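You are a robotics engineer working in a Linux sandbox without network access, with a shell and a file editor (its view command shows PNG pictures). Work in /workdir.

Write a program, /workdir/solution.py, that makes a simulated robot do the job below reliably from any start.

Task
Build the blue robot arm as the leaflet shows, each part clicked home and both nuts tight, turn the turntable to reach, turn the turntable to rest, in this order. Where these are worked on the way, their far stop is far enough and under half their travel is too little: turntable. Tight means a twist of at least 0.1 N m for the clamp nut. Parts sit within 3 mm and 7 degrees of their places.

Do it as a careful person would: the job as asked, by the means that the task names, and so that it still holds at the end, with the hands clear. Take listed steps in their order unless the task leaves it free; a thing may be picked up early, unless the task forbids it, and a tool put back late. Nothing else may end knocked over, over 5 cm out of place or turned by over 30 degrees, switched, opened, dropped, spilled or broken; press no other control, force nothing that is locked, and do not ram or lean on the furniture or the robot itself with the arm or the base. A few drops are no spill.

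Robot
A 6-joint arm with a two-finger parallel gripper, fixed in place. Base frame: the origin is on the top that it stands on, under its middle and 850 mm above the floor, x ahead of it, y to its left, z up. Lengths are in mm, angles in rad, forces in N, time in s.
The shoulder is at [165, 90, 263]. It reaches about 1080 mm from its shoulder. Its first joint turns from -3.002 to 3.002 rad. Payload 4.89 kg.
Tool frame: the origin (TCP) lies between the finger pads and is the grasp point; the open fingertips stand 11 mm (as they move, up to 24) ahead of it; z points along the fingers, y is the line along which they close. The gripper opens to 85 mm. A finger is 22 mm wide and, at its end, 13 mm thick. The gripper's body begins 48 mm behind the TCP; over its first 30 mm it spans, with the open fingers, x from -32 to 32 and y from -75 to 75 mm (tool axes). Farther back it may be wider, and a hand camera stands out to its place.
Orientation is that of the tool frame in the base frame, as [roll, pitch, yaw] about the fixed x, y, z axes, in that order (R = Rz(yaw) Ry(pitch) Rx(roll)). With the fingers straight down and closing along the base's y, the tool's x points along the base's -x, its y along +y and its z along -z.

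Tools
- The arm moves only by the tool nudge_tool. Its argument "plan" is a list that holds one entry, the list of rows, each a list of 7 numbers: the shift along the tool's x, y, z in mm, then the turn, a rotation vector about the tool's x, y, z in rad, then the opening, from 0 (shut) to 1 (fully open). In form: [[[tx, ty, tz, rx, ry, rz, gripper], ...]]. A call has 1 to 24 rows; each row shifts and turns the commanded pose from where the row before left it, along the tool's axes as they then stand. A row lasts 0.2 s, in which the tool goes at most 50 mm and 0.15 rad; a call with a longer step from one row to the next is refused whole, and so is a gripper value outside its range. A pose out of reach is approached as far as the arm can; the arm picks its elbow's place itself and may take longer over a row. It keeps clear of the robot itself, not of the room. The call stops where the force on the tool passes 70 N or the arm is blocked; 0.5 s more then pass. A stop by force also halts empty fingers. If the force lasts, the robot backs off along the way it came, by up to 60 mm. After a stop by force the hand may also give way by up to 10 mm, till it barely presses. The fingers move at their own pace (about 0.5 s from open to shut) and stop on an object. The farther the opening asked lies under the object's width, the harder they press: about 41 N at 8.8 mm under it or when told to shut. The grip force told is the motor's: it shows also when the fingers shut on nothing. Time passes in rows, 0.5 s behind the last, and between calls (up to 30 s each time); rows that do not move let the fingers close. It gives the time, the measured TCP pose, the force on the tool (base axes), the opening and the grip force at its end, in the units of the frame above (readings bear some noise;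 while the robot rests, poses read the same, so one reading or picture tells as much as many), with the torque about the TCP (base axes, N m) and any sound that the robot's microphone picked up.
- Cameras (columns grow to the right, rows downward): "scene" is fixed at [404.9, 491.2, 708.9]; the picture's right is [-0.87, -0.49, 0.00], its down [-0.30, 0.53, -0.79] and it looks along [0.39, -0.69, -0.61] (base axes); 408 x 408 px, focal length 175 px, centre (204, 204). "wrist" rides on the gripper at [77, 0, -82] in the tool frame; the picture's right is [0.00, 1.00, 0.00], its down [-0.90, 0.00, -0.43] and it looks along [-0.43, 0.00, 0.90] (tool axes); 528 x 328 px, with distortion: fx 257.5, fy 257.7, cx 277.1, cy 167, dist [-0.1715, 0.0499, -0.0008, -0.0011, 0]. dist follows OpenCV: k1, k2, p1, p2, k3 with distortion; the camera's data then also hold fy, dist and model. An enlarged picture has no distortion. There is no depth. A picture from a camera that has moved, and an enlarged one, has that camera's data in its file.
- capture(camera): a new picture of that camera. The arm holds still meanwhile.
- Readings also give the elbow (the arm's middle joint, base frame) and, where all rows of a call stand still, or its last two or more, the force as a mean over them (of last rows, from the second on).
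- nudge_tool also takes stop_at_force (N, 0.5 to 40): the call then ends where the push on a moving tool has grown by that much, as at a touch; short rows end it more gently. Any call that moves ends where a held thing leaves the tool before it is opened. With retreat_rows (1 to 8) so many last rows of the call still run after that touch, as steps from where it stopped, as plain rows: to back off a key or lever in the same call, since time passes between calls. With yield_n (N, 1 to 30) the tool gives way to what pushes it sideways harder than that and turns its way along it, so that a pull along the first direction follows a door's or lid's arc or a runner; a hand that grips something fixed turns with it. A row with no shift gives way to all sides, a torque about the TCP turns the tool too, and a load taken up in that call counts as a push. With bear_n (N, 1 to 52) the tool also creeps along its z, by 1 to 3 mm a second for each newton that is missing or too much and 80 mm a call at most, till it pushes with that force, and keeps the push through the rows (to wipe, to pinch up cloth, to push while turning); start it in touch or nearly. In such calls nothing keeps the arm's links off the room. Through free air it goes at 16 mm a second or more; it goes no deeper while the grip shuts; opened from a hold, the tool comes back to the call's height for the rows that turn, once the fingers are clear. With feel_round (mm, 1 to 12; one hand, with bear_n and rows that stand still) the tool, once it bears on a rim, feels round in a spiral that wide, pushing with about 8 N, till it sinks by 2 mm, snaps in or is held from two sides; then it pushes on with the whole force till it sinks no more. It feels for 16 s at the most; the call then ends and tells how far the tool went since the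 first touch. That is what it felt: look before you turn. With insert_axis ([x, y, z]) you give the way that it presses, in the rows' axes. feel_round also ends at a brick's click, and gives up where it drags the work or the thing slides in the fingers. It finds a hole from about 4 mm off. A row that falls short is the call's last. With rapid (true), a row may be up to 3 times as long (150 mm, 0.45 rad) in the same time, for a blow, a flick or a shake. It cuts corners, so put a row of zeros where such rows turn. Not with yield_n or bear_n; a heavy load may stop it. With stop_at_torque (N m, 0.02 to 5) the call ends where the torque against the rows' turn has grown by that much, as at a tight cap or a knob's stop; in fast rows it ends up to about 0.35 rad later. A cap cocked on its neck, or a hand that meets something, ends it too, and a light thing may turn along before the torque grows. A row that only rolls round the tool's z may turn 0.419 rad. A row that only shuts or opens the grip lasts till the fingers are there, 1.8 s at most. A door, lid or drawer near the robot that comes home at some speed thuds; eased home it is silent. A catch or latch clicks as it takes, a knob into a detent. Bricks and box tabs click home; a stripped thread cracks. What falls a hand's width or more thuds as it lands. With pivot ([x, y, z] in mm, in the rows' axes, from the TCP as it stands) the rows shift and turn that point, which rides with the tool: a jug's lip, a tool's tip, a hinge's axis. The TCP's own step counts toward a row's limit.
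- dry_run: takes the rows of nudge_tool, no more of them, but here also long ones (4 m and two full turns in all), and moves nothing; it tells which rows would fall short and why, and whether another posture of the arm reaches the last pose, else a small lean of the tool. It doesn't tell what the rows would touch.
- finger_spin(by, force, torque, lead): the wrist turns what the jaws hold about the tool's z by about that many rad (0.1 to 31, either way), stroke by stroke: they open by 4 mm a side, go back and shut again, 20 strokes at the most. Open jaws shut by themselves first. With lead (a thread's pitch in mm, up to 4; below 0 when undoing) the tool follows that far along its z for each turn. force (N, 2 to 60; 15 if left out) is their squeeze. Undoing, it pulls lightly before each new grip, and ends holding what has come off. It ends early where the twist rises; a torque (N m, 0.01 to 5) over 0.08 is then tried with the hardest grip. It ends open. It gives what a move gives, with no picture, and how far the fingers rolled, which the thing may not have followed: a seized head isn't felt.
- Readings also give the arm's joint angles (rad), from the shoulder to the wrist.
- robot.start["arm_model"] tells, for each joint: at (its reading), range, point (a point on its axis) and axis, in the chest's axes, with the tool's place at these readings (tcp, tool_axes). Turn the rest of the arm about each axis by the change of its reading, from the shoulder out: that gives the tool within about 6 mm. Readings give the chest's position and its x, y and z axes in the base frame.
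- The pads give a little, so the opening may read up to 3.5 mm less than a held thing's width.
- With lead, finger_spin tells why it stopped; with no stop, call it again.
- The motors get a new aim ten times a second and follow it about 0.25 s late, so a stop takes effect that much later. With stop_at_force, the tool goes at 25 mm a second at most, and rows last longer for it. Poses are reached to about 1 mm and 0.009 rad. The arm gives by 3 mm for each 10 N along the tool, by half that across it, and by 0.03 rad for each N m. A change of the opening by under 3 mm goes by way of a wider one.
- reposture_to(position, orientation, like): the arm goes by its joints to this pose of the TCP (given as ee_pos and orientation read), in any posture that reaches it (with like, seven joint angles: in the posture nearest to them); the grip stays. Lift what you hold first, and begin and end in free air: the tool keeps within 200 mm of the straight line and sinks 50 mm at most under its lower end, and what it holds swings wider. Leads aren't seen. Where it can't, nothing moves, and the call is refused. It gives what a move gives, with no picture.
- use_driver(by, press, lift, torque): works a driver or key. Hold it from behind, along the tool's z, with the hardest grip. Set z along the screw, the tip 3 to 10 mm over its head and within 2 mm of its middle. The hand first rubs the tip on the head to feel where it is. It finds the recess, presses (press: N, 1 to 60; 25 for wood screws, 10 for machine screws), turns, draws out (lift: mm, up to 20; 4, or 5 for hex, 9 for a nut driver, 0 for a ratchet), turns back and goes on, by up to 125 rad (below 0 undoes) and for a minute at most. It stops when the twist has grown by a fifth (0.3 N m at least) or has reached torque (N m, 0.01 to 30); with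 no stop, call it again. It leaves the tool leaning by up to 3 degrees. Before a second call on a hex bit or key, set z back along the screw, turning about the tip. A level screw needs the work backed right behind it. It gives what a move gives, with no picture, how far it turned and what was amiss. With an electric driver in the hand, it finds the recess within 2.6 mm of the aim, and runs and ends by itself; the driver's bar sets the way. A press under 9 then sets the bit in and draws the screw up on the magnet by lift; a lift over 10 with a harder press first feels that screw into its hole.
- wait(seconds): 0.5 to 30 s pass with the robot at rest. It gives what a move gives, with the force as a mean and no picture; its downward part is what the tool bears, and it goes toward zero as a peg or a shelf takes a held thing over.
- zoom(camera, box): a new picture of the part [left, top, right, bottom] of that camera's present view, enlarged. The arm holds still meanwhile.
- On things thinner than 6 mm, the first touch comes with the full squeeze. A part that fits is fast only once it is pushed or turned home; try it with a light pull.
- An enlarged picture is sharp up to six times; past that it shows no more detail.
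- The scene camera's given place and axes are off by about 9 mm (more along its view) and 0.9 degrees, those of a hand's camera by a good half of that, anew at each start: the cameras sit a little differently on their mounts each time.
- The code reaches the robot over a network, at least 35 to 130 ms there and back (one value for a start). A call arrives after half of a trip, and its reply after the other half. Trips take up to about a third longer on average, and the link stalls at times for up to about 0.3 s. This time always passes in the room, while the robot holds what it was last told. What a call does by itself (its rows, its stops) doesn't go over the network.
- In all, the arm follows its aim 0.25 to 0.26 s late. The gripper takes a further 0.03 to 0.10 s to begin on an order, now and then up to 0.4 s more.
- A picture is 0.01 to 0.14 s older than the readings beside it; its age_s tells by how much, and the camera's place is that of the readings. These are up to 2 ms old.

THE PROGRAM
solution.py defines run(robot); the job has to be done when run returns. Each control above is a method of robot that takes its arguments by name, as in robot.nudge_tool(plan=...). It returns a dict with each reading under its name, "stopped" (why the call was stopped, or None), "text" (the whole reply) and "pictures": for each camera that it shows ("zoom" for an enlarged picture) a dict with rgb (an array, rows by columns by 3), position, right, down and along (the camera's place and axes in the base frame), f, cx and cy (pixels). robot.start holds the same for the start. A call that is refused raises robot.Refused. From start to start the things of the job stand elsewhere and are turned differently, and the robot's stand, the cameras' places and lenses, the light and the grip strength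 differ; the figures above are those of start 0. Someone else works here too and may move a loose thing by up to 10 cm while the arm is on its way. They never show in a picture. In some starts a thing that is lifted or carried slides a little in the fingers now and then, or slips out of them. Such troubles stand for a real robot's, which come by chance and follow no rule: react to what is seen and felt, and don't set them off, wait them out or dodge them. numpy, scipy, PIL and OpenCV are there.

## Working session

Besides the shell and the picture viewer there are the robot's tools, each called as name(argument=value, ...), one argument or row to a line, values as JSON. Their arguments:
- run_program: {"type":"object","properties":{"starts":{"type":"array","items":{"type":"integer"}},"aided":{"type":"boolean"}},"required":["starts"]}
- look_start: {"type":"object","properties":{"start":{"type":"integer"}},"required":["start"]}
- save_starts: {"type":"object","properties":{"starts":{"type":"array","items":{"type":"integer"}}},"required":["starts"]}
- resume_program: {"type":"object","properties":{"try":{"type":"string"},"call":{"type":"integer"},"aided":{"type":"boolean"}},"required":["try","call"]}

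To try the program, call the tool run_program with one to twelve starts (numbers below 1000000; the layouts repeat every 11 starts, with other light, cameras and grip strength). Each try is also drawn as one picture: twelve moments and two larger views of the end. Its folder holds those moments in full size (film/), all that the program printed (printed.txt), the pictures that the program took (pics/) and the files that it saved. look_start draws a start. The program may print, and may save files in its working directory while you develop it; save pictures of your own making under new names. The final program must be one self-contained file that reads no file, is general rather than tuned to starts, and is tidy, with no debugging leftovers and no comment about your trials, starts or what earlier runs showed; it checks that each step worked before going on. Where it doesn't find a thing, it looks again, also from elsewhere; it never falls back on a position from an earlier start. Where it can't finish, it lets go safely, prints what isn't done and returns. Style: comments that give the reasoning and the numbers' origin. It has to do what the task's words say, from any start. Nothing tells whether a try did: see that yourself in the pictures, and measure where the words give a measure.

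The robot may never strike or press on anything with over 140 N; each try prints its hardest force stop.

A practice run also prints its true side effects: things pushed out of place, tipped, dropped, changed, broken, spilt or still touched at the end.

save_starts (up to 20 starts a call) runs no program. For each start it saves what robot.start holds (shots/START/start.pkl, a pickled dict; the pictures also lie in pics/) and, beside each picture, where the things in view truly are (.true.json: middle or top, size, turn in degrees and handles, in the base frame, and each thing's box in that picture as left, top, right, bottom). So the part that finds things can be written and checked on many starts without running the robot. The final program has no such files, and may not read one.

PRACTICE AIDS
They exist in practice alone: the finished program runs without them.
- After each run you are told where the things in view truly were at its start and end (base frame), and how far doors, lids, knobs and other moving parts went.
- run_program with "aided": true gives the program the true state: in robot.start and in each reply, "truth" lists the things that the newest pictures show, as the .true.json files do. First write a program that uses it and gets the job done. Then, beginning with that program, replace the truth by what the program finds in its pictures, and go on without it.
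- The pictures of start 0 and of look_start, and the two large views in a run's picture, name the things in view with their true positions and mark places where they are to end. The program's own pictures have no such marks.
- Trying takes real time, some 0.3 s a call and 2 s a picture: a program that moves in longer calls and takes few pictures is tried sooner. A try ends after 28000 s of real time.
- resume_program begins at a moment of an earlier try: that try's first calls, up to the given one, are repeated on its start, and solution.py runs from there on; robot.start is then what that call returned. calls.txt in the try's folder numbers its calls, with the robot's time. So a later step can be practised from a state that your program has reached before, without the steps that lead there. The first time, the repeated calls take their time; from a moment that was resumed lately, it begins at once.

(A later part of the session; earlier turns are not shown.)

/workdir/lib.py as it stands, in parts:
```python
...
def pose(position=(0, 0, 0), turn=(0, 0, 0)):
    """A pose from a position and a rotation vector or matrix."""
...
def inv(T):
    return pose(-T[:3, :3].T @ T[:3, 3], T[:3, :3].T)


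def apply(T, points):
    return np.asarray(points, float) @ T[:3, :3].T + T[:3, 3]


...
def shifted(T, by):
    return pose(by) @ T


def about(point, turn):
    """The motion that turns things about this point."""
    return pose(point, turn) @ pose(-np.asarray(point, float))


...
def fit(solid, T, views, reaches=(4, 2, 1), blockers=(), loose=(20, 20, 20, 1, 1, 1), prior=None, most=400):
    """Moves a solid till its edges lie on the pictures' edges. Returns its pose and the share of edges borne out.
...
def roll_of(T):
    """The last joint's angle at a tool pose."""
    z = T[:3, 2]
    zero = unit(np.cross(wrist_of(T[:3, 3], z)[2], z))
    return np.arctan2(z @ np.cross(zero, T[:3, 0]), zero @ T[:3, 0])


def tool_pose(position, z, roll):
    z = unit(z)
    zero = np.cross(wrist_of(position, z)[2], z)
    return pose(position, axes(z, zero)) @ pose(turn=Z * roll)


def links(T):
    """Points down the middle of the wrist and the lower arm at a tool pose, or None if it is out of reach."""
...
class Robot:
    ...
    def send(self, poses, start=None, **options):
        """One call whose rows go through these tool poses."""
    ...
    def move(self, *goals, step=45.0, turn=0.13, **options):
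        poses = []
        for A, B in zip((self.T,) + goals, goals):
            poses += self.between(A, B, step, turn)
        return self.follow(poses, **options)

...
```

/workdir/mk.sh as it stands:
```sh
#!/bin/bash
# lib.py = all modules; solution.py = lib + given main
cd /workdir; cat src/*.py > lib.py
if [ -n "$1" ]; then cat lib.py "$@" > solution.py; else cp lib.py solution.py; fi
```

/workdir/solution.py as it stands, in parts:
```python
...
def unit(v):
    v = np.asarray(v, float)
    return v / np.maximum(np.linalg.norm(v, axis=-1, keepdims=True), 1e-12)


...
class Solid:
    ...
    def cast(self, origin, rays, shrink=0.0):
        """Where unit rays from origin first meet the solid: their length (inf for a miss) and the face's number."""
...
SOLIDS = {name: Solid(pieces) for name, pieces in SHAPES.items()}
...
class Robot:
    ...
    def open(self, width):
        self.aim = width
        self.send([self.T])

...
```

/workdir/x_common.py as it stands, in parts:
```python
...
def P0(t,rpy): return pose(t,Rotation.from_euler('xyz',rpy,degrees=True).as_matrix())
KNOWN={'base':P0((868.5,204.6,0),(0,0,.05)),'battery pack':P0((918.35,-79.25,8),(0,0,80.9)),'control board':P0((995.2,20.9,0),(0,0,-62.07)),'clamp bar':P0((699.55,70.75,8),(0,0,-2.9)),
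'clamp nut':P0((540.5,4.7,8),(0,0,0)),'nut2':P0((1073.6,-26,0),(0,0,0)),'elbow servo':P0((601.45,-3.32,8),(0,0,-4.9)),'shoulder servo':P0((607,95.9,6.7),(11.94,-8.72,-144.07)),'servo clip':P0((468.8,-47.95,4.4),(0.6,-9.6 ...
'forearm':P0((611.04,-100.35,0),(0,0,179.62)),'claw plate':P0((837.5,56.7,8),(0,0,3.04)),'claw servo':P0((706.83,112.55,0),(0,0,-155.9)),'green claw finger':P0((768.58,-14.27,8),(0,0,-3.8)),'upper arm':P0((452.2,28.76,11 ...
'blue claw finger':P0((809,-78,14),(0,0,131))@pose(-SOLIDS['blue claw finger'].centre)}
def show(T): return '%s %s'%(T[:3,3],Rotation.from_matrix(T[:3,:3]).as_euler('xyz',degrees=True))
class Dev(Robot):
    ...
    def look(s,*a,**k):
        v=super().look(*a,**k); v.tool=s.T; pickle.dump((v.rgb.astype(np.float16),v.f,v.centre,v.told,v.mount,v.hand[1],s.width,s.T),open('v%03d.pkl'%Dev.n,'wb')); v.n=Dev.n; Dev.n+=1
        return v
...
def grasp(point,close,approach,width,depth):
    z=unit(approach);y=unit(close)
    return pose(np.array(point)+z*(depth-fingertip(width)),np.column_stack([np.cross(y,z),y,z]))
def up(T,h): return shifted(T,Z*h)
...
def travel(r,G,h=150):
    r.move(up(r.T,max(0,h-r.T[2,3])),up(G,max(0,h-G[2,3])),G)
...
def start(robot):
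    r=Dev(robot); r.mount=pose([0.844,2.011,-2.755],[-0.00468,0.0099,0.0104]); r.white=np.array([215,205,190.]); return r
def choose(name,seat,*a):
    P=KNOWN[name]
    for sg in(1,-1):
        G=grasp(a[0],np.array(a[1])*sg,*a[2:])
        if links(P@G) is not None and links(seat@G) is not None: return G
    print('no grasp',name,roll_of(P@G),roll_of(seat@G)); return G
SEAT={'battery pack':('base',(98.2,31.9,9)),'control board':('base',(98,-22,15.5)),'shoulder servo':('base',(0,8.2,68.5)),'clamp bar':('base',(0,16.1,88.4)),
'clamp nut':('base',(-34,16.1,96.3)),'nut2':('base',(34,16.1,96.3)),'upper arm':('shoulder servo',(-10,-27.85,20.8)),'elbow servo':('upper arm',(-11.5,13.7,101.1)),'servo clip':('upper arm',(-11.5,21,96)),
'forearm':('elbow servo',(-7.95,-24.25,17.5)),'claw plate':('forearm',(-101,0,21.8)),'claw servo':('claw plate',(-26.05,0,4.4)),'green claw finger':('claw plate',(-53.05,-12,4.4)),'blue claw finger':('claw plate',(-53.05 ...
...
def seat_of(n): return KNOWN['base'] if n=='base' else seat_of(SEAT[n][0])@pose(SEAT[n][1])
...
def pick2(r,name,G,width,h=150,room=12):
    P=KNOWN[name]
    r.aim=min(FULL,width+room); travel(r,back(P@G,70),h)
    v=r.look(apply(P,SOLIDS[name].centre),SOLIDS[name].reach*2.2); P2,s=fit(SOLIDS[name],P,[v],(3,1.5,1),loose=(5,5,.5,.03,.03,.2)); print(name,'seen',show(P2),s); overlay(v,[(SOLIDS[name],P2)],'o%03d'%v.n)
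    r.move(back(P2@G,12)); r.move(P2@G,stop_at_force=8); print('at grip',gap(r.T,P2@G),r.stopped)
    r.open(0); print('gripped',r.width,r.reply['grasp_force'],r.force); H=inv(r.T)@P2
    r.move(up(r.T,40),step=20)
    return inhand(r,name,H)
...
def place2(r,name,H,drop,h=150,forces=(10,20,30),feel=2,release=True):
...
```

```bash
cd /workdir
cat > x1.py <<'E'
def run(robot):
    r=start(robot)
    for name,a,drop,fs in [('shoulder servo',((14,0,20.2),Y,-Z,36.7,8.5),10,(10,20,30))]:
        G=choose(name,seat_of(name),*a); H=pick2(r,name,G,a[3],room=8 if name=='clamp bar' else 12); place2(r,name,H,drop,forces=fs)
    name='upper arm'; z=unit([0,-1,-1]); G=grasp((-11.5,8,99),X,z,39.8,12)
    H=pick2(r,name,G,39.8,h=220); place2(r,name,H,18,h=260,forces=(10,20,30))
    a=np.radians(25); arm=lambda s:((-19,-8.3*s,10.1),np.array([-np.sin(a)*s,np.cos(a),0]),-Z,9.4,8)
    for name,a,drop,fs in [('elbow servo',((0,8.5,17),X,-Z,31.3,7.5),8,(10,20,30)),('servo clip',((0,0,26),X,-Z,48.4,12),22,(10,20,30)),
        ('forearm',((0,0,21.9),Y,-Z,13.8,12),18,(10,20,30)),('claw plate',((0,0,21.9),Y,-Z,13.8,12),18,(6,10,15)),('claw servo',((0,0,17.6),Y,-Z,32,6),9,(6,10,15)),
        ('green claw finger',arm(1),16,(6,10,15)),('blue claw finger',arm(-1),16,(6,10,15))]:
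        G=choose(name,seat_of(name),*a); H=pick2(r,name,G,a[3],h=290); place2(r,name,H,drop,h=330,forces=fs)
E
./mk.sh x_common.py x1.py; python3 - <<'E'
exec(open('/workdir/solution.py').read())
for n in SEAT: print(n,seat_of(n)[:3,3])
a=np.radians(25); arm=lambda s:((-19,-8.3*s,10.1),np.array([-np.sin(a)*s,np.cos(a),0]),-Z,9.4,8)
for s,n in((1,'green claw finger'),(-1,'blue claw finger')):
    p,c,_,_,_=arm(s); print(c,SOLIDS[n].cast(np.array(p)-Z*3+c*20,-c[None]),SOLIDS[n].cast(np.array(p)-Z*3-c*20,c[None]))
    print(SOLIDS[n].planes[SOLIDS[n].owner==4])
E
```

```text
battery pack [966.67 236.59   9.  ]
control board [966.52 182.69  15.5 ]
shoulder servo [868.49 212.8   68.5 ]
clamp bar [868.49 220.7   88.4 ]
clamp nut [834.49 220.67  96.3 ]
nut2 [902.49 220.73  96.3 ]
upper arm [858.52 184.94  89.3 ]
elbow servo [847.01 198.63 190.4 ]
servo clip [847.   205.93 185.3 ]
forearm [839.08 174.37 207.9 ]
claw plate [738.08 174.29 229.7 ]
claw servo [712.03 174.26 234.1 ]
green claw finger [685.04 162.24 234.1 ]
blue claw finger [685.02 186.24 234.1 ]
[-0.42  0.91  0.  ] (array([15.39], dtype=float32), array([25])) (array([15.56], dtype=float32), array([28]))
[[ -0.93  -0.37  -0.   -34.61]
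 [ -0.44   0.9   -0.    -5.62]
 [  0.     0.    -1.     0.  ]
 [ -0.    -0.     1.   -10.1 ]
 [  0.42  -0.91  -0.    -4.1 ]
 [  1.     0.     0.     7.  ]]
[0.42 0.91 0.  ] (array([15.56], dtype=float32), array([28])) (array([15.39], dtype=float32), array([25]))
[[ -0.93   0.37  -0.   -34.61]
 [ -0.44  -0.9   -0.    -5.62]
 [ -0.    -0.    -1.    -0.  ]
 [ -0.     0.     1.   -10.1 ]
 [  0.42   0.91   0.    -4.1 ]
 [  1.    -0.    -0.     7.  ]]
```

run_program(
  starts=[0],
  aided=true,
)

```text
start 0: the program ran to its end; ended at 331 s after 153 calls; force stops 0; side effects: none; picture: runs/012_start0/film.png
truly, at the start (base frame, mm): robot arm base middle [885.0, 205.0, 31.0], turned 0.0 degrees; clamp bar middle [700.0, 71.0, 12.0], turned -3.0 degrees; control board middle [996.0, 20.0, 10.0], turned -62.0 degrees; battery pack middle [919.0, -79.0, 19.0], turned 81.0 degrees; shoulder servo middle [604.0, 106.0, 24.0], turned -144.0 degrees; clamp nut middle [1074.0, -26.0, 7.0], turned -64.0 degrees; clamp nut middle [541.0, 5.0, 15.0], turned 59.0 degrees; upper arm middle [486.0, 73.0, 25.0], turned 153.0 degrees; elbow servo middle [601.0, -9.0, 26.0], turned -5.0 degrees; servo clip middle [467.0, -48.0, 17.0], turned 9.0 degrees; forearm middle [661.0, -100.0, 20.0], turned 179.0 degrees; claw plate middle [812.0, 56.0, 19.0], turned 3.0 degrees; claw servo middle [707.0, 113.0, 15.0], turned -156.0 degrees; claw finger middle [809.0, -78.0, 14.0], turned 131.0 degrees; claw finger middle [744.0, -17.0, 14.0], turned -4.0 degrees; turntable middle [869.0, 208.0, 68.0], turned to 0.0 degrees (shut 0.0, open 120.0)
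truly, at the end (base frame, mm): robot arm base middle [885.0, 205.0, 31.0], turned 0.0 degrees; clamp bar middle [700.0, 71.0, 12.0], turned -3.0 degrees; control board middle [996.0, 20.0, 10.0], turned -62.0 degrees; battery pack middle [919.0, -79.0, 19.0], turned 81.0 degrees; shoulder servo middle [869.0, 206.0, 88.0], turned 0.0 degrees; upper arm middle [849.0, 198.0, 145.0], turned 0.0 degrees; elbow servo middle [625.0, 278.0, 16.0], turned 149.0 degrees; servo clip middle [715.0, 136.0, 7.0], turned -123.0 degrees; forearm middle [661.0, 225.0, 19.0], turned 149.0 degrees; claw plate middle [723.0, 177.0, 15.0], turned 149.0 degrees; claw servo middle [687.0, 106.0, 6.0], turned -80.0 degrees; claw finger middle [656.0, 184.0, 11.0], turned -9.0 degrees; claw finger middle [659.0, 160.0, 6.0], turned -1.0 degrees; turntable middle [869.0, 208.0, 68.0], turned to 0.1 degrees (shut 0.0, open 120.0); robot arm leaflet middle [642.0, 401.0, 133.0], turned -4.0 degrees; plywood parts board middle [710.0, 5.0, 12.0], turned 0.0 degrees
truly, parts that move: turntable turns from 0 (shut) to 120 (open) degrees: 0 at the start, 0 to 0.6 on the way, 0.1 at the end
57.8  29.4] F [-2.   0.7  8.9] M [ 0.03 -0.17  0.03] w 9.4 40.6 ['mean force: [-0.18, -0.18, 6.24]', 'the tool went since the first touch: [-1.0, 2.4, -0.2]'] rt17.1
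   rel [  -0.98    2.91 -231.76] [ 0.2  -0.24 -1.04]
  270.7 nudge_ {} [665.  157.7  29.4] F [-0.1  0.8  0.4] M [ 0.03  0.01 -0.01] w 16.8 0.0 ['mean force: [-0.07, 0.08, 0.14]'] rt1.3
  272.0 nudge_ {} [665.7 157.9  50.8] F [-0.6  0.7  0.3] M [ 0.01 -0.01  0.01] w 16.8 0.0 [] rt0.6
seated 0.0 [0. 0. 0.] [0. 0. 0.]
blue claw finger seen [795.68 -56.46   8.08] [ -0.77  -0.14 131.04] 0.6336650794061285
at grip (np.float64(0.40397653138166917), np.float64(0.0030176944999634778)) None
  281.8 nudge_ {} [801.4 -76.5  34.5] F [ 0.7 -0.2 -0.3] M [ 0.    0.   -0.02] w 9.1 40.3 ['mean force: [-0.13, -0.11, 0.21]'] rt0.8
gripped 9.1 40.3 [ 0.7 -0.2 -0.3]
in hand 0.6379370060300529 moved [-0.15  0.25 -0.62] [ 0.83  0.84 -0.38] w 9.1
in hand 0.6559315597498189 moved [-0.51 -0.59  0.47] [0.23 0.7  0.23] w 9.1
   rel [ 0.21 -0.48 17.81] [-0.18 -0.05 -0.06]
  293.2 nudge_ {'stop_at_force': 4} [664.8 195.7 260.5] F [-0.1  0.6  0.1] M [-0.01 -0.01  0.  ] w 9.1 40.7 [] rt1.6
   rel [-0.37  0.46 -0.26] [-0.1   0.11 -0.06]
  305.8 nudge_ {'bear_n': 6, 'insert_axis': [0.02299797222030218, -0.015587897847010847, 0.9996139808518412], 'feel_round': 2} [664.6 196.1 179.8] F [-0.5  0.8  0.5] M [ 0.    0.01 -0.02] w 9.1 40.6 ['mean force: [0.09, -0.07, -0.13]'] rt9.8
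   rel [ -0.57   0.86 -80.96] [-0.1   0.11 -0.06]
  318.5 nudge_ {'bear_n': 10, 'insert_axis': [0.02299797222030218, -0.015587897847010847, 0.9996139808518412], 'feel_round': 2} [664.6 196.1 100. ] F [-0.2 -0.5 -0.1] M [0.03 0.03 0.  ] w 9.1 40.2 ['mean force: [0.11, 0.04, -0.05]'] rt10.2
   rel [  -0.57    0.86 -160.76] [-0.1   0.11 -0.06]
  328.1 nudge_ {'bear_n': 15, 'insert_axis': [0.02299797222030218, -0.015587897847010847, 0.9996139808518412], 'feel_round': 2} [657.9 189.5  35.4] F [ 0.  -0.6  1.1] M [-0.03 -0.02  0.  ] w 9.1 40.7 ['mean force: [-2.02, -0.91, 6.34]', 'the tool went since the first touch: [-6.3, -6.6, -16.4]', 'stopped in row 3: it sank and bears again, or is held from two sides; the commanded pose is now the measured one'] rt9.3
   rel [  -4.29   -7.95 -221.91] [-2.05 -8.16 -3.31]
  329.1 nudge_ {} [657.6 189.9  34.9] F [0.4 0.6 0.1] M [ 0.   -0.03  0.02] w 16.8 0.1 ['mean force: [-0.2, -0.54, 0.06]'] rt1.2
  330.4 nudge_ {} [654.1 191.4  58.8] F [0.2 0.1 0.6] M [ 0.    0.01 -0.01] w 16.8 0.0 [] rt0.7
seated 0.0 [0. 0. 0.] [0. 0. 0.]
```

```bash
cd /workdir && cat > pr.sh <<'E'
#!/bin/bash
sed -e "s/'insert_axis': \[[^]]*\],\? \?//" -e "s/; the commanded pose[^]]*//" -e 's/np.float64//g' -e 's/\([0-9]\.[0-9][0-9]\)[0-9]\+/\1/g' -e 's/the force on the tool changed by as much as was asked/force/' -e 's/the tool went since the first touch/went/' -e 's/  */ /g' runs/$1*/printed.txt
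E
chmod +x pr.sh; ./pr.sh 012 | sed -n 10,100p
```

```text
 21.4 nudge_ {} [883.8 212.8 104.4] F [0.4 0.2 0.4] M [-0.03 0.04 -0.02] w 47.0 0.1 ['mean force: [0.22, 0.09, -0.36]'] rt0.6
 22.7 nudge_ {} [883.4 211.4 129.5] F [-0.3 0. -0.4] M [ 0.01 -0.02 0. ] w 47.3 0.0 [] rt0.6
seated 0.55 [-0.35 -0.72 0.51] [-0.63 -0.4 0.41]
upper arm seen [452.4 28.67 11.77] [ 89.87 -0.13 152.97] 0.67
at grip ((0.60), (0.00)) None
 32.0 nudge_ {} [511.1 118.1 27.3] F [ 0. -1. -0.3] M [-0.02 0.01 0. ] w 40.0 40.0 ['mean force: [0.08, -0.21, 0.39]'] rt1.5
gripped 40.0 40.0 [ 0. -1. -0.3]
in hand 0.87 moved [ 0.21 -0.21 -0.43] [-0.23 0.25 -0.5 ] w 40.0
in hand 0.78 moved [ 0.13 -0.43 0.44] [ 0.04 -0.19 -0.17] w 40.0
 rel [-0.48 -0.15 19.85] [ 0.15 -0.01 -0.18]
 44.0 nudge_ {'stop_at_force': 4} [847.1 200. 196. ] F [-0.1 0.5 -2.1] M [-0.15 -0.03 0.03] w 40.0 40.8 ['heard: snap', "stopped in row 7: force] rt2.5
 rel [-0.22 -0.3 0.11] [-0.08 -0.01 -0.3 ]
 45.0 nudge_ {} [847.6 199.6 197.4] F [0.8 0.3 0. ] M [0. 0.03 0. ] w 48.0 0.0 ['mean force: [-0.18, 0.39, -0.85]'] rt1.3
 46.3 nudge_ {} [847.2 217.1 213.7] F [-0.2 0.2 0.2] M [-0.02 0.02 -0.02] w 48.0 0.1 [] rt0.8
seated 0.73 [-0.15 -0.07 0.92] [-0.67 -0.03 0.13]
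elbow servo seen [601.36 -3.34 7.53] [-0.8 -0.03 -5.06] 0.56
at grip ((0.53), (0.00)) None
 55.0 nudge_ {} [601.5 5.8 40.5] F [-0.5 0.4 0.9] M [ 0. -0.01 -0.02] w 32.0 40.7 ['mean force: [-0.08, -0.09, 0.34]'] rt1.2
gripped 32.0 40.7 [-0.5 0.4 0.9]
in hand 0.47 moved [-0.67 -1.12 -0.05] [ 0.85 0.17 -0.24] w 32.0
in hand 0.61 moved [-0.08 -0.77 1.15] [ 0.14 -0.51 0.06] w 32.0
 rel [-0.94 -1.33 10.58] [ 0.18 -0.2 0.27]
 62.8 nudge_ {'stop_at_force': 4} [847.1 206.9 227.8] F [-1.1 -1. -0.7] M [-0.02 0.03 -0.01] w 32.0 40.8 ["stopped in row 4: force] rt1.6
 rel [-1.03 -1. 3.1 ] [0.07 0.26 0.22]
 64.9 nudge_ {'bear_n': 10, 'feel_round': 2} [847.3 207.8 223.5] F [-0.8 0. 0.7] M [0.01 0. 0. ] w 32.0 40.5 ['mean force: [-3.67, 0.28, 5.57]', 'went: [-0.5, 0.9, -0.9]', 'heard: snap', 'stopped in row 3: it sank and bears again, or is held from two sides] rt1.8
 rel [-1.04 -0.68 -1.03] [-0.9 0.55 -0.02]
 65.9 nudge_ {} [847.2 207.8 223.5] F [ 0.4 0. -0.2] M [ 0.01 0.01 -0.02] w 39.4 0.1 ['mean force: [-0.27, -0.07, -0.09]'] rt0.6
 67.2 nudge_ {} [846.9 207.7 248. ] F [ 0.1 0.5 -0.4] M [-0.01 -0.04 -0.02] w 40.1 0.0 [] rt0.7
seated 0.60 [-0.43 -0.14 0.24] [-0.79 -0.01 0.2 ]
servo clip seen [468.48 -47.65 4.32] [ 1.16 -9.8 8.83] 0.82
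at grip ((0.99), (0.00)) None
 76.3 nudge_ {} [463.4 -49.1 38.6] F [0. 0.5 2.3] M [ 0. -0.04 -0.01] w 48.4 41.3 ['mean force: [-0.13, 0.41, 2.66]'] rt1.3
gripped 48.4 41.3 [0. 0.5 2.3]
in hand 0.74 moved [-0.37 0.14 1.3 ] [-0.56 0.44 -0.48] w 48.4
in hand 0.77 moved [ 0.5 -0.37 2.03] [ 0.02 -0.82 -0.12] w 48.4
 rel [ 0.5 0.07 22.3 ] [-0.23 -0.02 0.17]
 85.1 nudge_ {'stop_at_force': 4} [848.3 205. 234.7] F [-1.9 0.5 -0.3] M [-0.01 0.08 0.01] w 48.4 41.0 ["stopped in row 6: force] rt1.6
 rel [ 0.13 -0.91 11.4 ] [-0.34 0.1 0.17]
 88.2 nudge_ {'bear_n': 10, 'feel_round': 2} [847.3 206.4 223.7] F [-0.2 1.4 0.9] M [-0.02 -0.01 0.02] w 48.4 40.8 ['mean force: [-3.89, 0.96, 4.28]', 'went: [-1.1, 1.1, -0.7]', 'heard: snap', 'stopped in row 3: it sank and bears again, or is held from two sides] rt2.5
 rel [-0.64 1.21 0.4 ] [ 0.74 -0.26 0.17]
 89.3 nudge_ {} [847.3 206.3 223.7] F [ 0.2 0.2 -0.3] M [0.02 0. 0.04] w 56.5 0.1 ['mean force: [-0.48, -0.02, 0.09]'] rt0.6
 90.5 nudge_ {} [846.4 205.4 249. ] F [-0.5 -0.5 -0.2] M [ 0. -0.01 0.01] w 56.5 0.0 [] rt0.9
seated 0.73 [-0.24 1.02 1.01] [ 1.11 -0.34 0.03]
forearm seen [ 611.33 -100.37 -0.48] [ 0.22 0.15 179.57] 0.71
at grip ((0.75), (0.00)) None
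 99.6 nudge_ {} [611.6 -99.9 34.1] F [ 0.8 -0.2 0.1] M [-0.01 0. 0. ] w 13.8 41.2 ['mean force: [-0.11, -0.36, -0.11]'] rt0.7
gripped 13.8 41.2 [ 0.8 -0.2 0.1]
in hand 0.80 moved [ 0.68 -0.27 0.89] [ 0.35 -1.5 -0.14] w 13.8
in hand 0.61 moved [ 1.01 -0.27 -0.66] [-0.81 -0.41 0.17] w 13.8
 rel [-0.27 -0.31 19.91] [-0.14 -0.04 0.25]
 112.3 nudge_ {'stop_at_force': 4} [840.3 174.8 243.4] F [-3.5 2. 0.2] M [ 0.12 -0.44 0.07] w 13.8 41.2 ['heard: snap', "stopped in row 7: force] rt1.9
 rel [-0.2 0.15 2.39] [ 0.15 -0.68 0.37]
 113.4 nudge_ {} [840.2 173.2 244.5] F [ 0.2 -0.5 0.2] M [ 0. -0.01 0.01] w 21.2 0.1 ['mean force: [-0.66, 0.67, -0.17]'] rt1.1
 114.6 nudge_ {} [841.7 173.7 269.2] F [-0.4 0.3 -0.1] M [0.01 0. 0.01] w 21.2 0.1 [] rt0.6
seated 0.70 [-0.25 0.25 1.45] [ 0.21 -0.81 0.32]
claw plate seen [837.21 56.84 7.97] [0.25 0.55 3.08] 0.73
at grip ((0.49), (0.00)) None
 121.6 nudge_ {} [837.5 57.3 42.2] F [0.3 0.2 0.3] M [0.02 0.02 0. ] w 13.9 40.7 ['mean force: [-0.08, 0.1, 0.35]'] rt0.7
gripped 13.9 40.7 [0.3 0.2 0.3]
in hand 0.58 moved [-0.15 0.3 0.29] [0.18 0.29 0.04] w 13.9
in hand 0.57 moved [ 0.04 0.05 -0.67] [ 0.41 -0.86 0.09] w 13.9
 rel [ 0.53 -0.98 21.2 ] [-0.03 -0.19 -0.33]
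 128.3 nudge_ {'stop_at_force': 4} [738.8 173.7 279.1] F [0.6 0.1 0.5] M [-0.02 0.04 0.01] w 13.9 40.8 ["stopped in row 4: force] rt1.1
 rel [ 0.7 -0.68 15.8 ] [-0.03 -0.13 -0.33]
 131.9 nudge_ {'bear_n': 6, 'feel_round': 2} [737.6 173.4 265. ] F [0. 0.4 0. ] M [0.03 0.02 0.04] w 13.9 40.7 ['mean force: [-2.27, 0.09, 2.85]', 'went: [-0.9, -0.6, -13.2]', 'heard: snap', 'stopped in row 3: it sank and bears again, or is held from two sides] rt3.4
 rel [-0.5 -1.32 1.7 ] [-0.62 -0.13 -0.2 ]
 133.1 nudge_ {} [737.6 173.3 264.9] F [-0.1 0.2 -0.2] M [ 0.01 -0.04 0.01] w 22.3 0.2 ['mean force: [-0.01, 0.03, 0.11]'] rt0.8
 134.3 nudge_ {} [737.3 173.2 289.5] F [-0.2 0.2 0.2] M [-0.01 -0.02 -0.02] w 22.3 0.1 [] rt1.0
seated 0.72 [-0.57 -0.81 0.94] [ 0.07 0.39 -0. ]
 141.5 nudge_ {} [705.6 111.3 214.5] F [ 0. -0.8 -0.4] M [0.02 0. 0.02] w 44.5 0.0 ['heard: pop, pop'] rt2.5
 142.7 nudge_ {} [709.9 114.5 104.6] F [-0.5 -0.9 -0.1] M [-0.02 -0.02 0.03] w 44.5 0.1 ['heard: thud, thud'] rt1.5
claw servo seen [705.77 112.25 0.02] [ 0.36 0.15 -151.5 ] 0.08
at grip ((1.94), (0.00)) None
 146.2 nudge_ {} [706.1 112.7 37.7] F [-1.2 0.5 6.7] M [0. 0.05 0. ] w 0.1 31.0 ['mean force: [-1.68, 1.1, 6.05]'] rt0.9
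gripped 0.1 31.0 [-1.2 0.5 6.7]
 147.2 nudge_ {} [705.7 112.2 46.5] F [-0.7 -0.1 0.1] M [ 0.04 -0.01 0.01] w 0.1 32.0 ['stopped in row 2: the held thing left the tool] rt0.7
in hand 0.06 moved [ 0.58 -0.37 0.06] [-0.24 1.16 0.21] w 0.1
in hand 0.04 moved [-0.35 1.64 -0.3 ] [-0.01 -1.8 -0.09] w 0.1
 rel [-0.07 -1.06 10.26] [ 0.02 -0.19 0.13]
 157.1 nudge_ {'stop_at_force': 4} [710.8 172. 269.8] F [ 0.6 0.3 -0.1] M [-0.01 0. 0. ] w 0.1 31.5 [] rt0.7
 rel [-0.97 -1.06 -1.74] [ 0.02 -0.19 0.13]
 169.8 nudge_ {'bear_n': 6, 'feel_round': 2} [711.4 172.1 190.2] F [ 0.1 -0.1 -0.4] M [ 0.02 0.01 -0.04] w 0.1 31.6 ['mean force: [0.06, 0.06, 0.03]'] rt5.0
 rel [ -0.37 -0.96 -81.34] [ 0.02 -0.19 0.13]
 182.4 nudge_ {'bear_n': 10, 'feel_round': 2} [710.7 171.8 109.7] F [ 0.3 0.2 -0.4] M [-0.02 0. -0.04] w 0.1 31.2 ['mean force: [0.16, 0.0, 0.01]'] rt5.3
 rel [ -1.07 -1.26 -161.84] [ 0.02 -0.19 0.13]
 203.0 nudge_ {'bear_n': 15, 'feel_round': 2} [712.3 172.6 55.6] F [-4.4 0.8 8.1] M [0.03 0.04 0.01] w 0.1 31.1 ['mean force: [-0.84, -0.36, 6.65]', 'went: [1.4, 0.9, 0.1]'] rt12.5
 rel [ 0.47 -0.54 -215.94] [-0.09 -0.08 -0.96]
 204.8 nudge_ {} [712.6 172.7 55.4] F [-0.2 0.9 1.4] M [0.02 0. 0. ] w 8.3 0.2 ['mean force: [0.08, 0.27, 1.49]'] rt1.5
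 206.1 nudge_ {} [711.9 173.3 77.1] F [ 0.2 -0.5 -0.1] M [-0.02 0.01 0.01] w 8.3 0.1 [] rt0.7
seated 0.0 [0. 0. 0.] [0. 0. 0.]
green claw finger seen [768.42 -14.39 7.69] [-0.16 0.32 -3.82] 0.45
```

View /workdir/runs/012_start0/film.png

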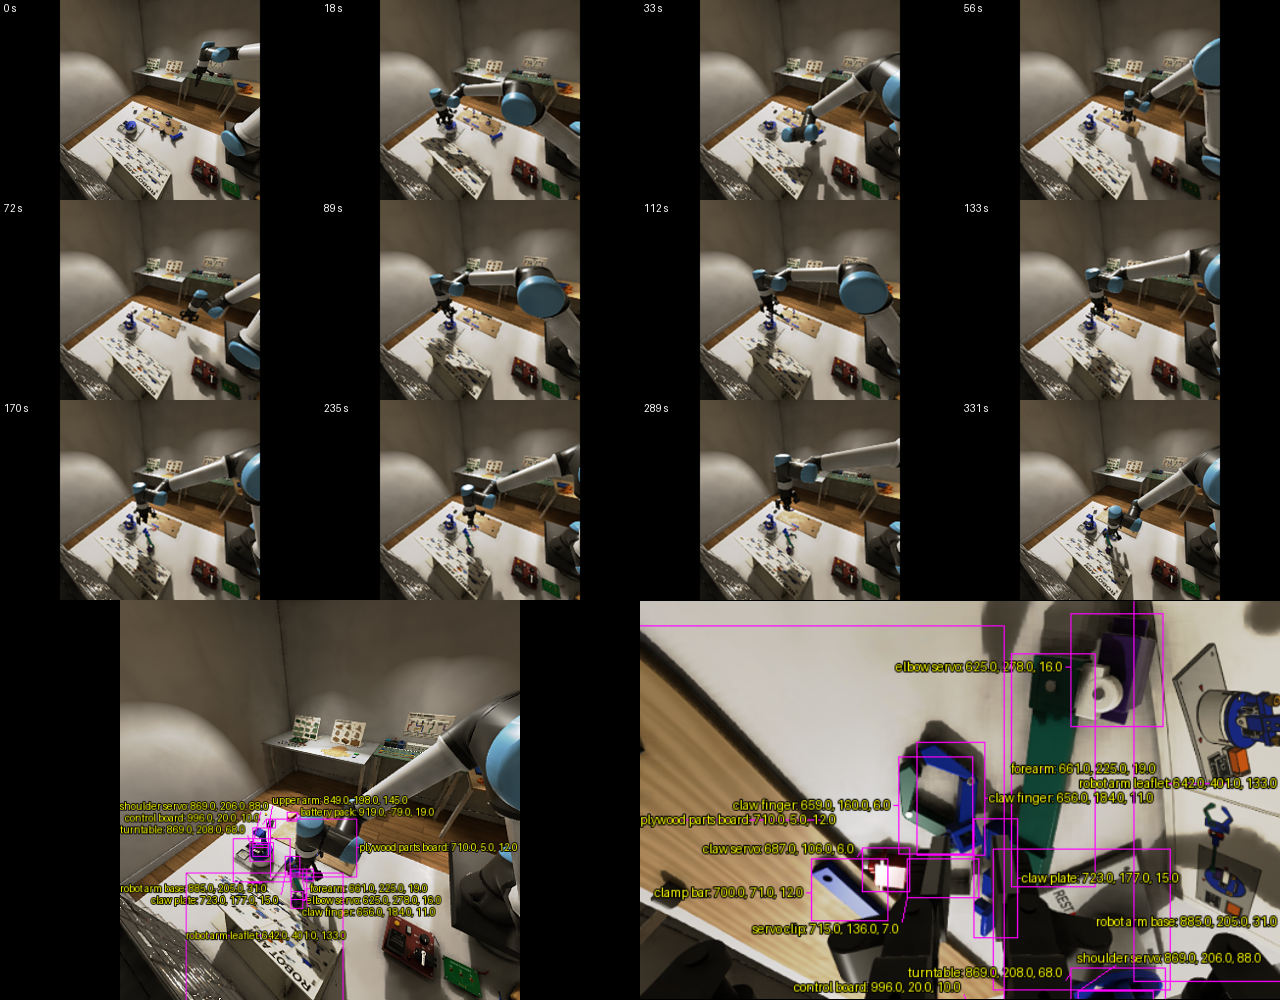

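```bash
cd /workdir
cat > x1.py <<'E'
def mean(r): return np.array(r.reply.get('mean force',r.force))
def run(robot):
    r=start(robot); B=KNOWN['base']
    G=grasp((0,-3,78.7),X,-Z,48,8)
    if links(B@G) is None or abs(roll_of(B@G))>2: G=grasp((0,-3,78.7),-X,-Z,48,8)
    r.aim=56; travel(r,up(B@G,15)); r.move(B@G,stop_at_force=6); r.verbose=True; r.open(0); T=r.T
    print(r.reply.keys())
    for k in range(4): r.send([shifted(r.T,-X*2)]*3)
    for k in range(4): r.send([shifted(r.T,X*2)]*3)
    for k in range(3): r.send([about(B[:3,3],Z*.13)@r.T]*3)
    for k in range(3): r.send([about(B[:3,3],-Z*.13)@r.T]*3)
    for k in range(4): r.send([shifted(r.T,Z*2)]*3)
    r.move(T,step=3); r.open(56); r.move(up(r.T,60)); r.verbose=False
    v=r.look(B[:3,3]+Z*75,130); T,s=fit(SOLIDS['turntable'],B,[v],(4,2,1),loose=(5,5,.01,.0001,.0001,.1)); print('turntable',show(T),s); KNOWN['base']=T
    name='claw servo'; G=choose(name,seat_of(name),(0,0,17.6),Y,-Z,32,6); H=pick2(r,name,G,32)
    Q=P0((880,-20,8),(0,0,0)); G=Q@inv(H); travel(r,up(G,8)); r.move(up(G,-2),stop_at_force=4); r.open(44); r.move(up(r.T,40)); KNOWN[name]=Q
    for name,a,drop,fs in [('shoulder servo',((14,0,20.2),Y,-Z,36.7,8.5),10,(10,20,30))]:
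        G=choose(name,seat_of(name),*a); H=pick2(r,name,G,a[3],room=8 if name=='clamp bar' else 12); place2(r,name,H,drop,forces=fs)
    name='upper arm'; z=unit([0,-1,-1]); G=grasp((-11.5,8,99),X,z,39.8,12)
    H=pick2(r,name,G,39.8,h=220); place2(r,name,H,18,h=260,forces=(10,20,30))
    a=np.radians(25); arm=lambda s:((-19,-8.3*s,10.1),np.array([-np.sin(a)*s,np.cos(a),0]),-Z,9.4,8)
    for name,a,drop,fs in [('elbow servo',((0,8.5,17),X,-Z,31.3,7.5),8,(10,20,30)),('servo clip',((0,0,26),X,-Z,48.4,12),22,(10,20,30)),
        ('forearm',((0,0,21.9),Y,-Z,13.8,12),18,(10,20,30)),('claw plate',((0,0,21.9),Y,-Z,13.8,12),18,(6,10)),('claw servo',((0,0,17.6),Y,-Z,32,6),9,(6,10)),
        ('green claw finger',arm(1),16,(6,10)),('blue claw finger',arm(-1),16,(6,10))]:
        G=choose(name,seat_of(name),*a); H=pick2(r,name,G,a[3],h=320); place2(r,name,H,drop,h=330,forces=fs)
    B=KNOWN['base']
    at=lambda a: tool_pose(apply(B@pose(turn=Z*a),(-100,-30.3+11+13.5,218))+Z*24,-Z,0)
    r.aim=0; P=B@grasp((-100,-30.3+3+13.5+4,215),Y,-Z,0,0); 
    if links(P) is None: P=P@pose(turn=Z*np.pi)
    print(roll_of(P)); travel(r,up(P,40),330); r.move(P,stop_at_force=4); r.verbose=True
    for k in range(6): r.move(about(B[:3,3],Z*.1*(k+1))@P,step=8); print(truth(r))
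def truth(r): return [(t['name'],t.get('now'),t.get('yaw'),t.get('tilt')) for t in r.reply.get('truth',[]) if t['name'] in('turntable','robot arm base')]
E
sed -i "s/'servo clip':('upper arm',(-11.5,21,96))/'servo clip':('upper arm',(-11.5,22,96))/; s/(-10,-27.85,20.8)),'elbow/(-10,-27.85,21.6)),'elbow/" x_common.py; ./mk.sh x_common.py x1.py
```

```text
(no output)
```

run_program(
  starts=[0],
  aided=true,
)

```text
start 0: the program ran to its end; ended at 463 s after 199 calls; force stops 0; side effects: none; picture: runs/013_start0/film.png
truly, at the start (base frame, mm): robot arm base middle [885.0, 205.0, 31.0], turned 0.0 degrees; clamp bar middle [700.0, 71.0, 12.0], turned -3.0 degrees; control board middle [996.0, 20.0, 10.0], turned -62.0 degrees; battery pack middle [919.0, -79.0, 19.0], turned 81.0 degrees; shoulder servo middle [604.0, 106.0, 24.0], turned -144.0 degrees; clamp nut middle [1074.0, -26.0, 7.0], turned -64.0 degrees; clamp nut middle [541.0, 5.0, 15.0], turned 59.0 degrees; upper arm middle [486.0, 73.0, 25.0], turned 153.0 degrees; elbow servo middle [601.0, -9.0, 26.0], turned -5.0 degrees; servo clip middle [467.0, -48.0, 17.0], turned 9.0 degrees; forearm middle [661.0, -100.0, 20.0], turned 179.0 degrees; claw plate middle [812.0, 56.0, 19.0], turned 3.0 degrees; claw servo middle [707.0, 113.0, 15.0], turned -156.0 degrees; claw finger middle [809.0, -78.0, 14.0], turned 131.0 degrees; claw finger middle [744.0, -17.0, 14.0], turned -4.0 degrees; turntable middle [869.0, 208.0, 68.0], turned to 0.0 degrees (shut 0.0, open 120.0)
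truly, at the end (base frame, mm): robot arm base middle [885.0, 205.0, 31.0], turned 0.0 degrees; clamp bar middle [700.0, 71.0, 12.0], turned -3.0 degrees; control board middle [996.0, 20.0, 10.0], turned -62.0 degrees; battery pack middle [919.0, -79.0, 19.0], turned 81.0 degrees; shoulder servo middle [869.0, 206.0, 88.0], turned 0.0 degrees; clamp nut middle [1074.0, -26.0, 7.0], turned -64.0 degrees; clamp nut middle [541.0, 5.0, 15.0], turned 58.0 degrees; upper arm middle [849.0, 198.0, 145.0], turned 0.0 degrees; elbow servo middle [598.0, -9.0, 26.0], turned -4.0 degrees; servo clip middle [847.0, 207.0, 199.0], turned -1.0 degrees; forearm middle [786.0, 97.0, 22.0], turned -42.0 degrees; claw plate middle [812.0, 48.0, 19.0], turned 2.0 degrees; claw servo middle [711.0, 175.0, 15.0], turned 0.0 degrees; claw finger middle [673.0, 167.0, 6.0], turned 56.0 degrees; claw finger middle [670.0, 124.0, 5.0], turned 43.0 degrees; turntable middle [869.0, 208.0, 68.0], turned to 0.6 degrees (shut 0.0, open 120.0)
truly, parts that move: turntable turns from 0 (shut) to 120 (open) degrees: 0 at the start, 0 to 22.2 on the way, 0.6 at the end
 0.6336027399738028
at grip (np.float64(0.6188986579845163), np.float64(0.002191702338887114)) None
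  411.7 nudge_ {} [802.3 -76.7  34.1] F [-0.2  0.3  0.7] M [ 0.03 -0.02 -0.02] w 9.3 40.9 ['mean force: [-0.1, -0.16, 0.57]'] rt0.9
gripped 9.3 40.9 [-0.2  0.3  0.7]
in hand 0.6284238426947302 moved [ 0.11 -0.1   0.08] [ 1.22 -0.07 -0.45] w 9.3
in hand 0.6291714431096286 moved [-1.37 -0.74  2.06] [ 0.64 -0.22  0.29] w 9.3
   rel [-0.2  -0.72 18.23] [-0.08  0.01 -0.12]
  422.8 nudge_ {'stop_at_force': 4} [664.  193.3 261.7] F [-0.1  0.9  0.2] M [-0.01 -0.01  0.03] w 9.3 40.7 [] rt1.9
   rel [-0.6  -1.82 -1.67] [-0.08  0.01 -0.12]
  435.4 nudge_ {'bear_n': 6, 'insert_axis': [-0.003999773803452097, -0.02958853091982856, 0.9995541609375285], 'feel_round': 2} [664.1 193.8 182.1] F [ 0.8 -0.2 -1.2] M [ 0.01  0.   -0.03] w 9.3 41.1 ['mean force: [0.09, -0.01, -0.13]'] rt11.8
   rel [ -0.5   -1.32 -81.27] [-0.08  0.01 -0.12]
  448.1 nudge_ {'bear_n': 10, 'insert_axis': [-0.003999773803452097, -0.02958853091982856, 0.9995541609375285], 'feel_round': 2} [664.3 194.1 101.7] F [-0.2  0.9 -0.3] M [0.   0.   0.02] w 9.3 40.5 ['mean force: [0.13, -0.06, -0.04]'] rt11.9
   rel [  -0.3    -1.02 -161.67] [-0.08  0.01 -0.12]
  449.1 nudge_ {} [664.3 194.1 101.6] F [-0.1  0.2  0.3] M [-0.01  0.01 -0.01] w 16.8 0.1 ['mean force: [0.2, 0.14, -0.08]'] rt0.9
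  450.4 nudge_ {} [663.4 193.5 127.1] F [-0.6  0.1 -0.1] M [ 0.01 -0.05  0.01] w 16.8 0.0 [] rt0.8
seated 0.0 [0. 0. 0.] [0. 0. 0.]
0.08445611941592997
  457.4 nudge_ {} [770.1 185.6 238.3] F [-0.4 -0.4  0.1] M [ 0.01 -0.01  0.02] w 0.0 32.8 [] rt0.7
[('robot arm base', None, 0.0, 0), ('turntable', 0.6, None, None)]
  458.4 nudge_ {} [772.2 174.2 238.9] F [-0.5 -0.3  0.7] M [ 0.02 -0.04 -0.02] w 0.0 32.9 [] rt0.7
[('robot arm base', None, 0.0, 0), ('turntable', 0.6, None, None)]
  459.5 nudge_ {} [775.4 166.2 238.3] F [ 0.9 -0.1  0.1] M [ 0.03 -0.01 -0.06] w 0.0 32.9 [] rt1.3
[('robot arm base', None, 0.0, 0), ('turntable', 0.6, None, None)]
  460.5 nudge_ {} [780.3 156.6 238.1] F [ 0.9 -0.7  0.2] M [-0.01 -0.03 -0.02] w 0.0 32.8 [] rt1.0
[('robot arm base', None, 0.0, 0), ('turntable', 0.6, None, None)]
  461.6 nudge_ {} [784.5 147.8 238.5] F [ 0.7 -0.2  0.1] M [0.02 0.03 0.03] w 0.0 32.2 [] rt0.9
[('robot arm base', None, 0.0, 0), ('turntable', 0.6, None, None)]
  462.6 nudge_ {} [792.2 140.4 239.5] F [-0.5  1.1  0.1] M [ 0.01 -0.01 -0.01] w 0.0 32.8 [] rt0.8
[('robot arm base', None, 0.0, 0), ('turntable', 0.6, None, None)]
```

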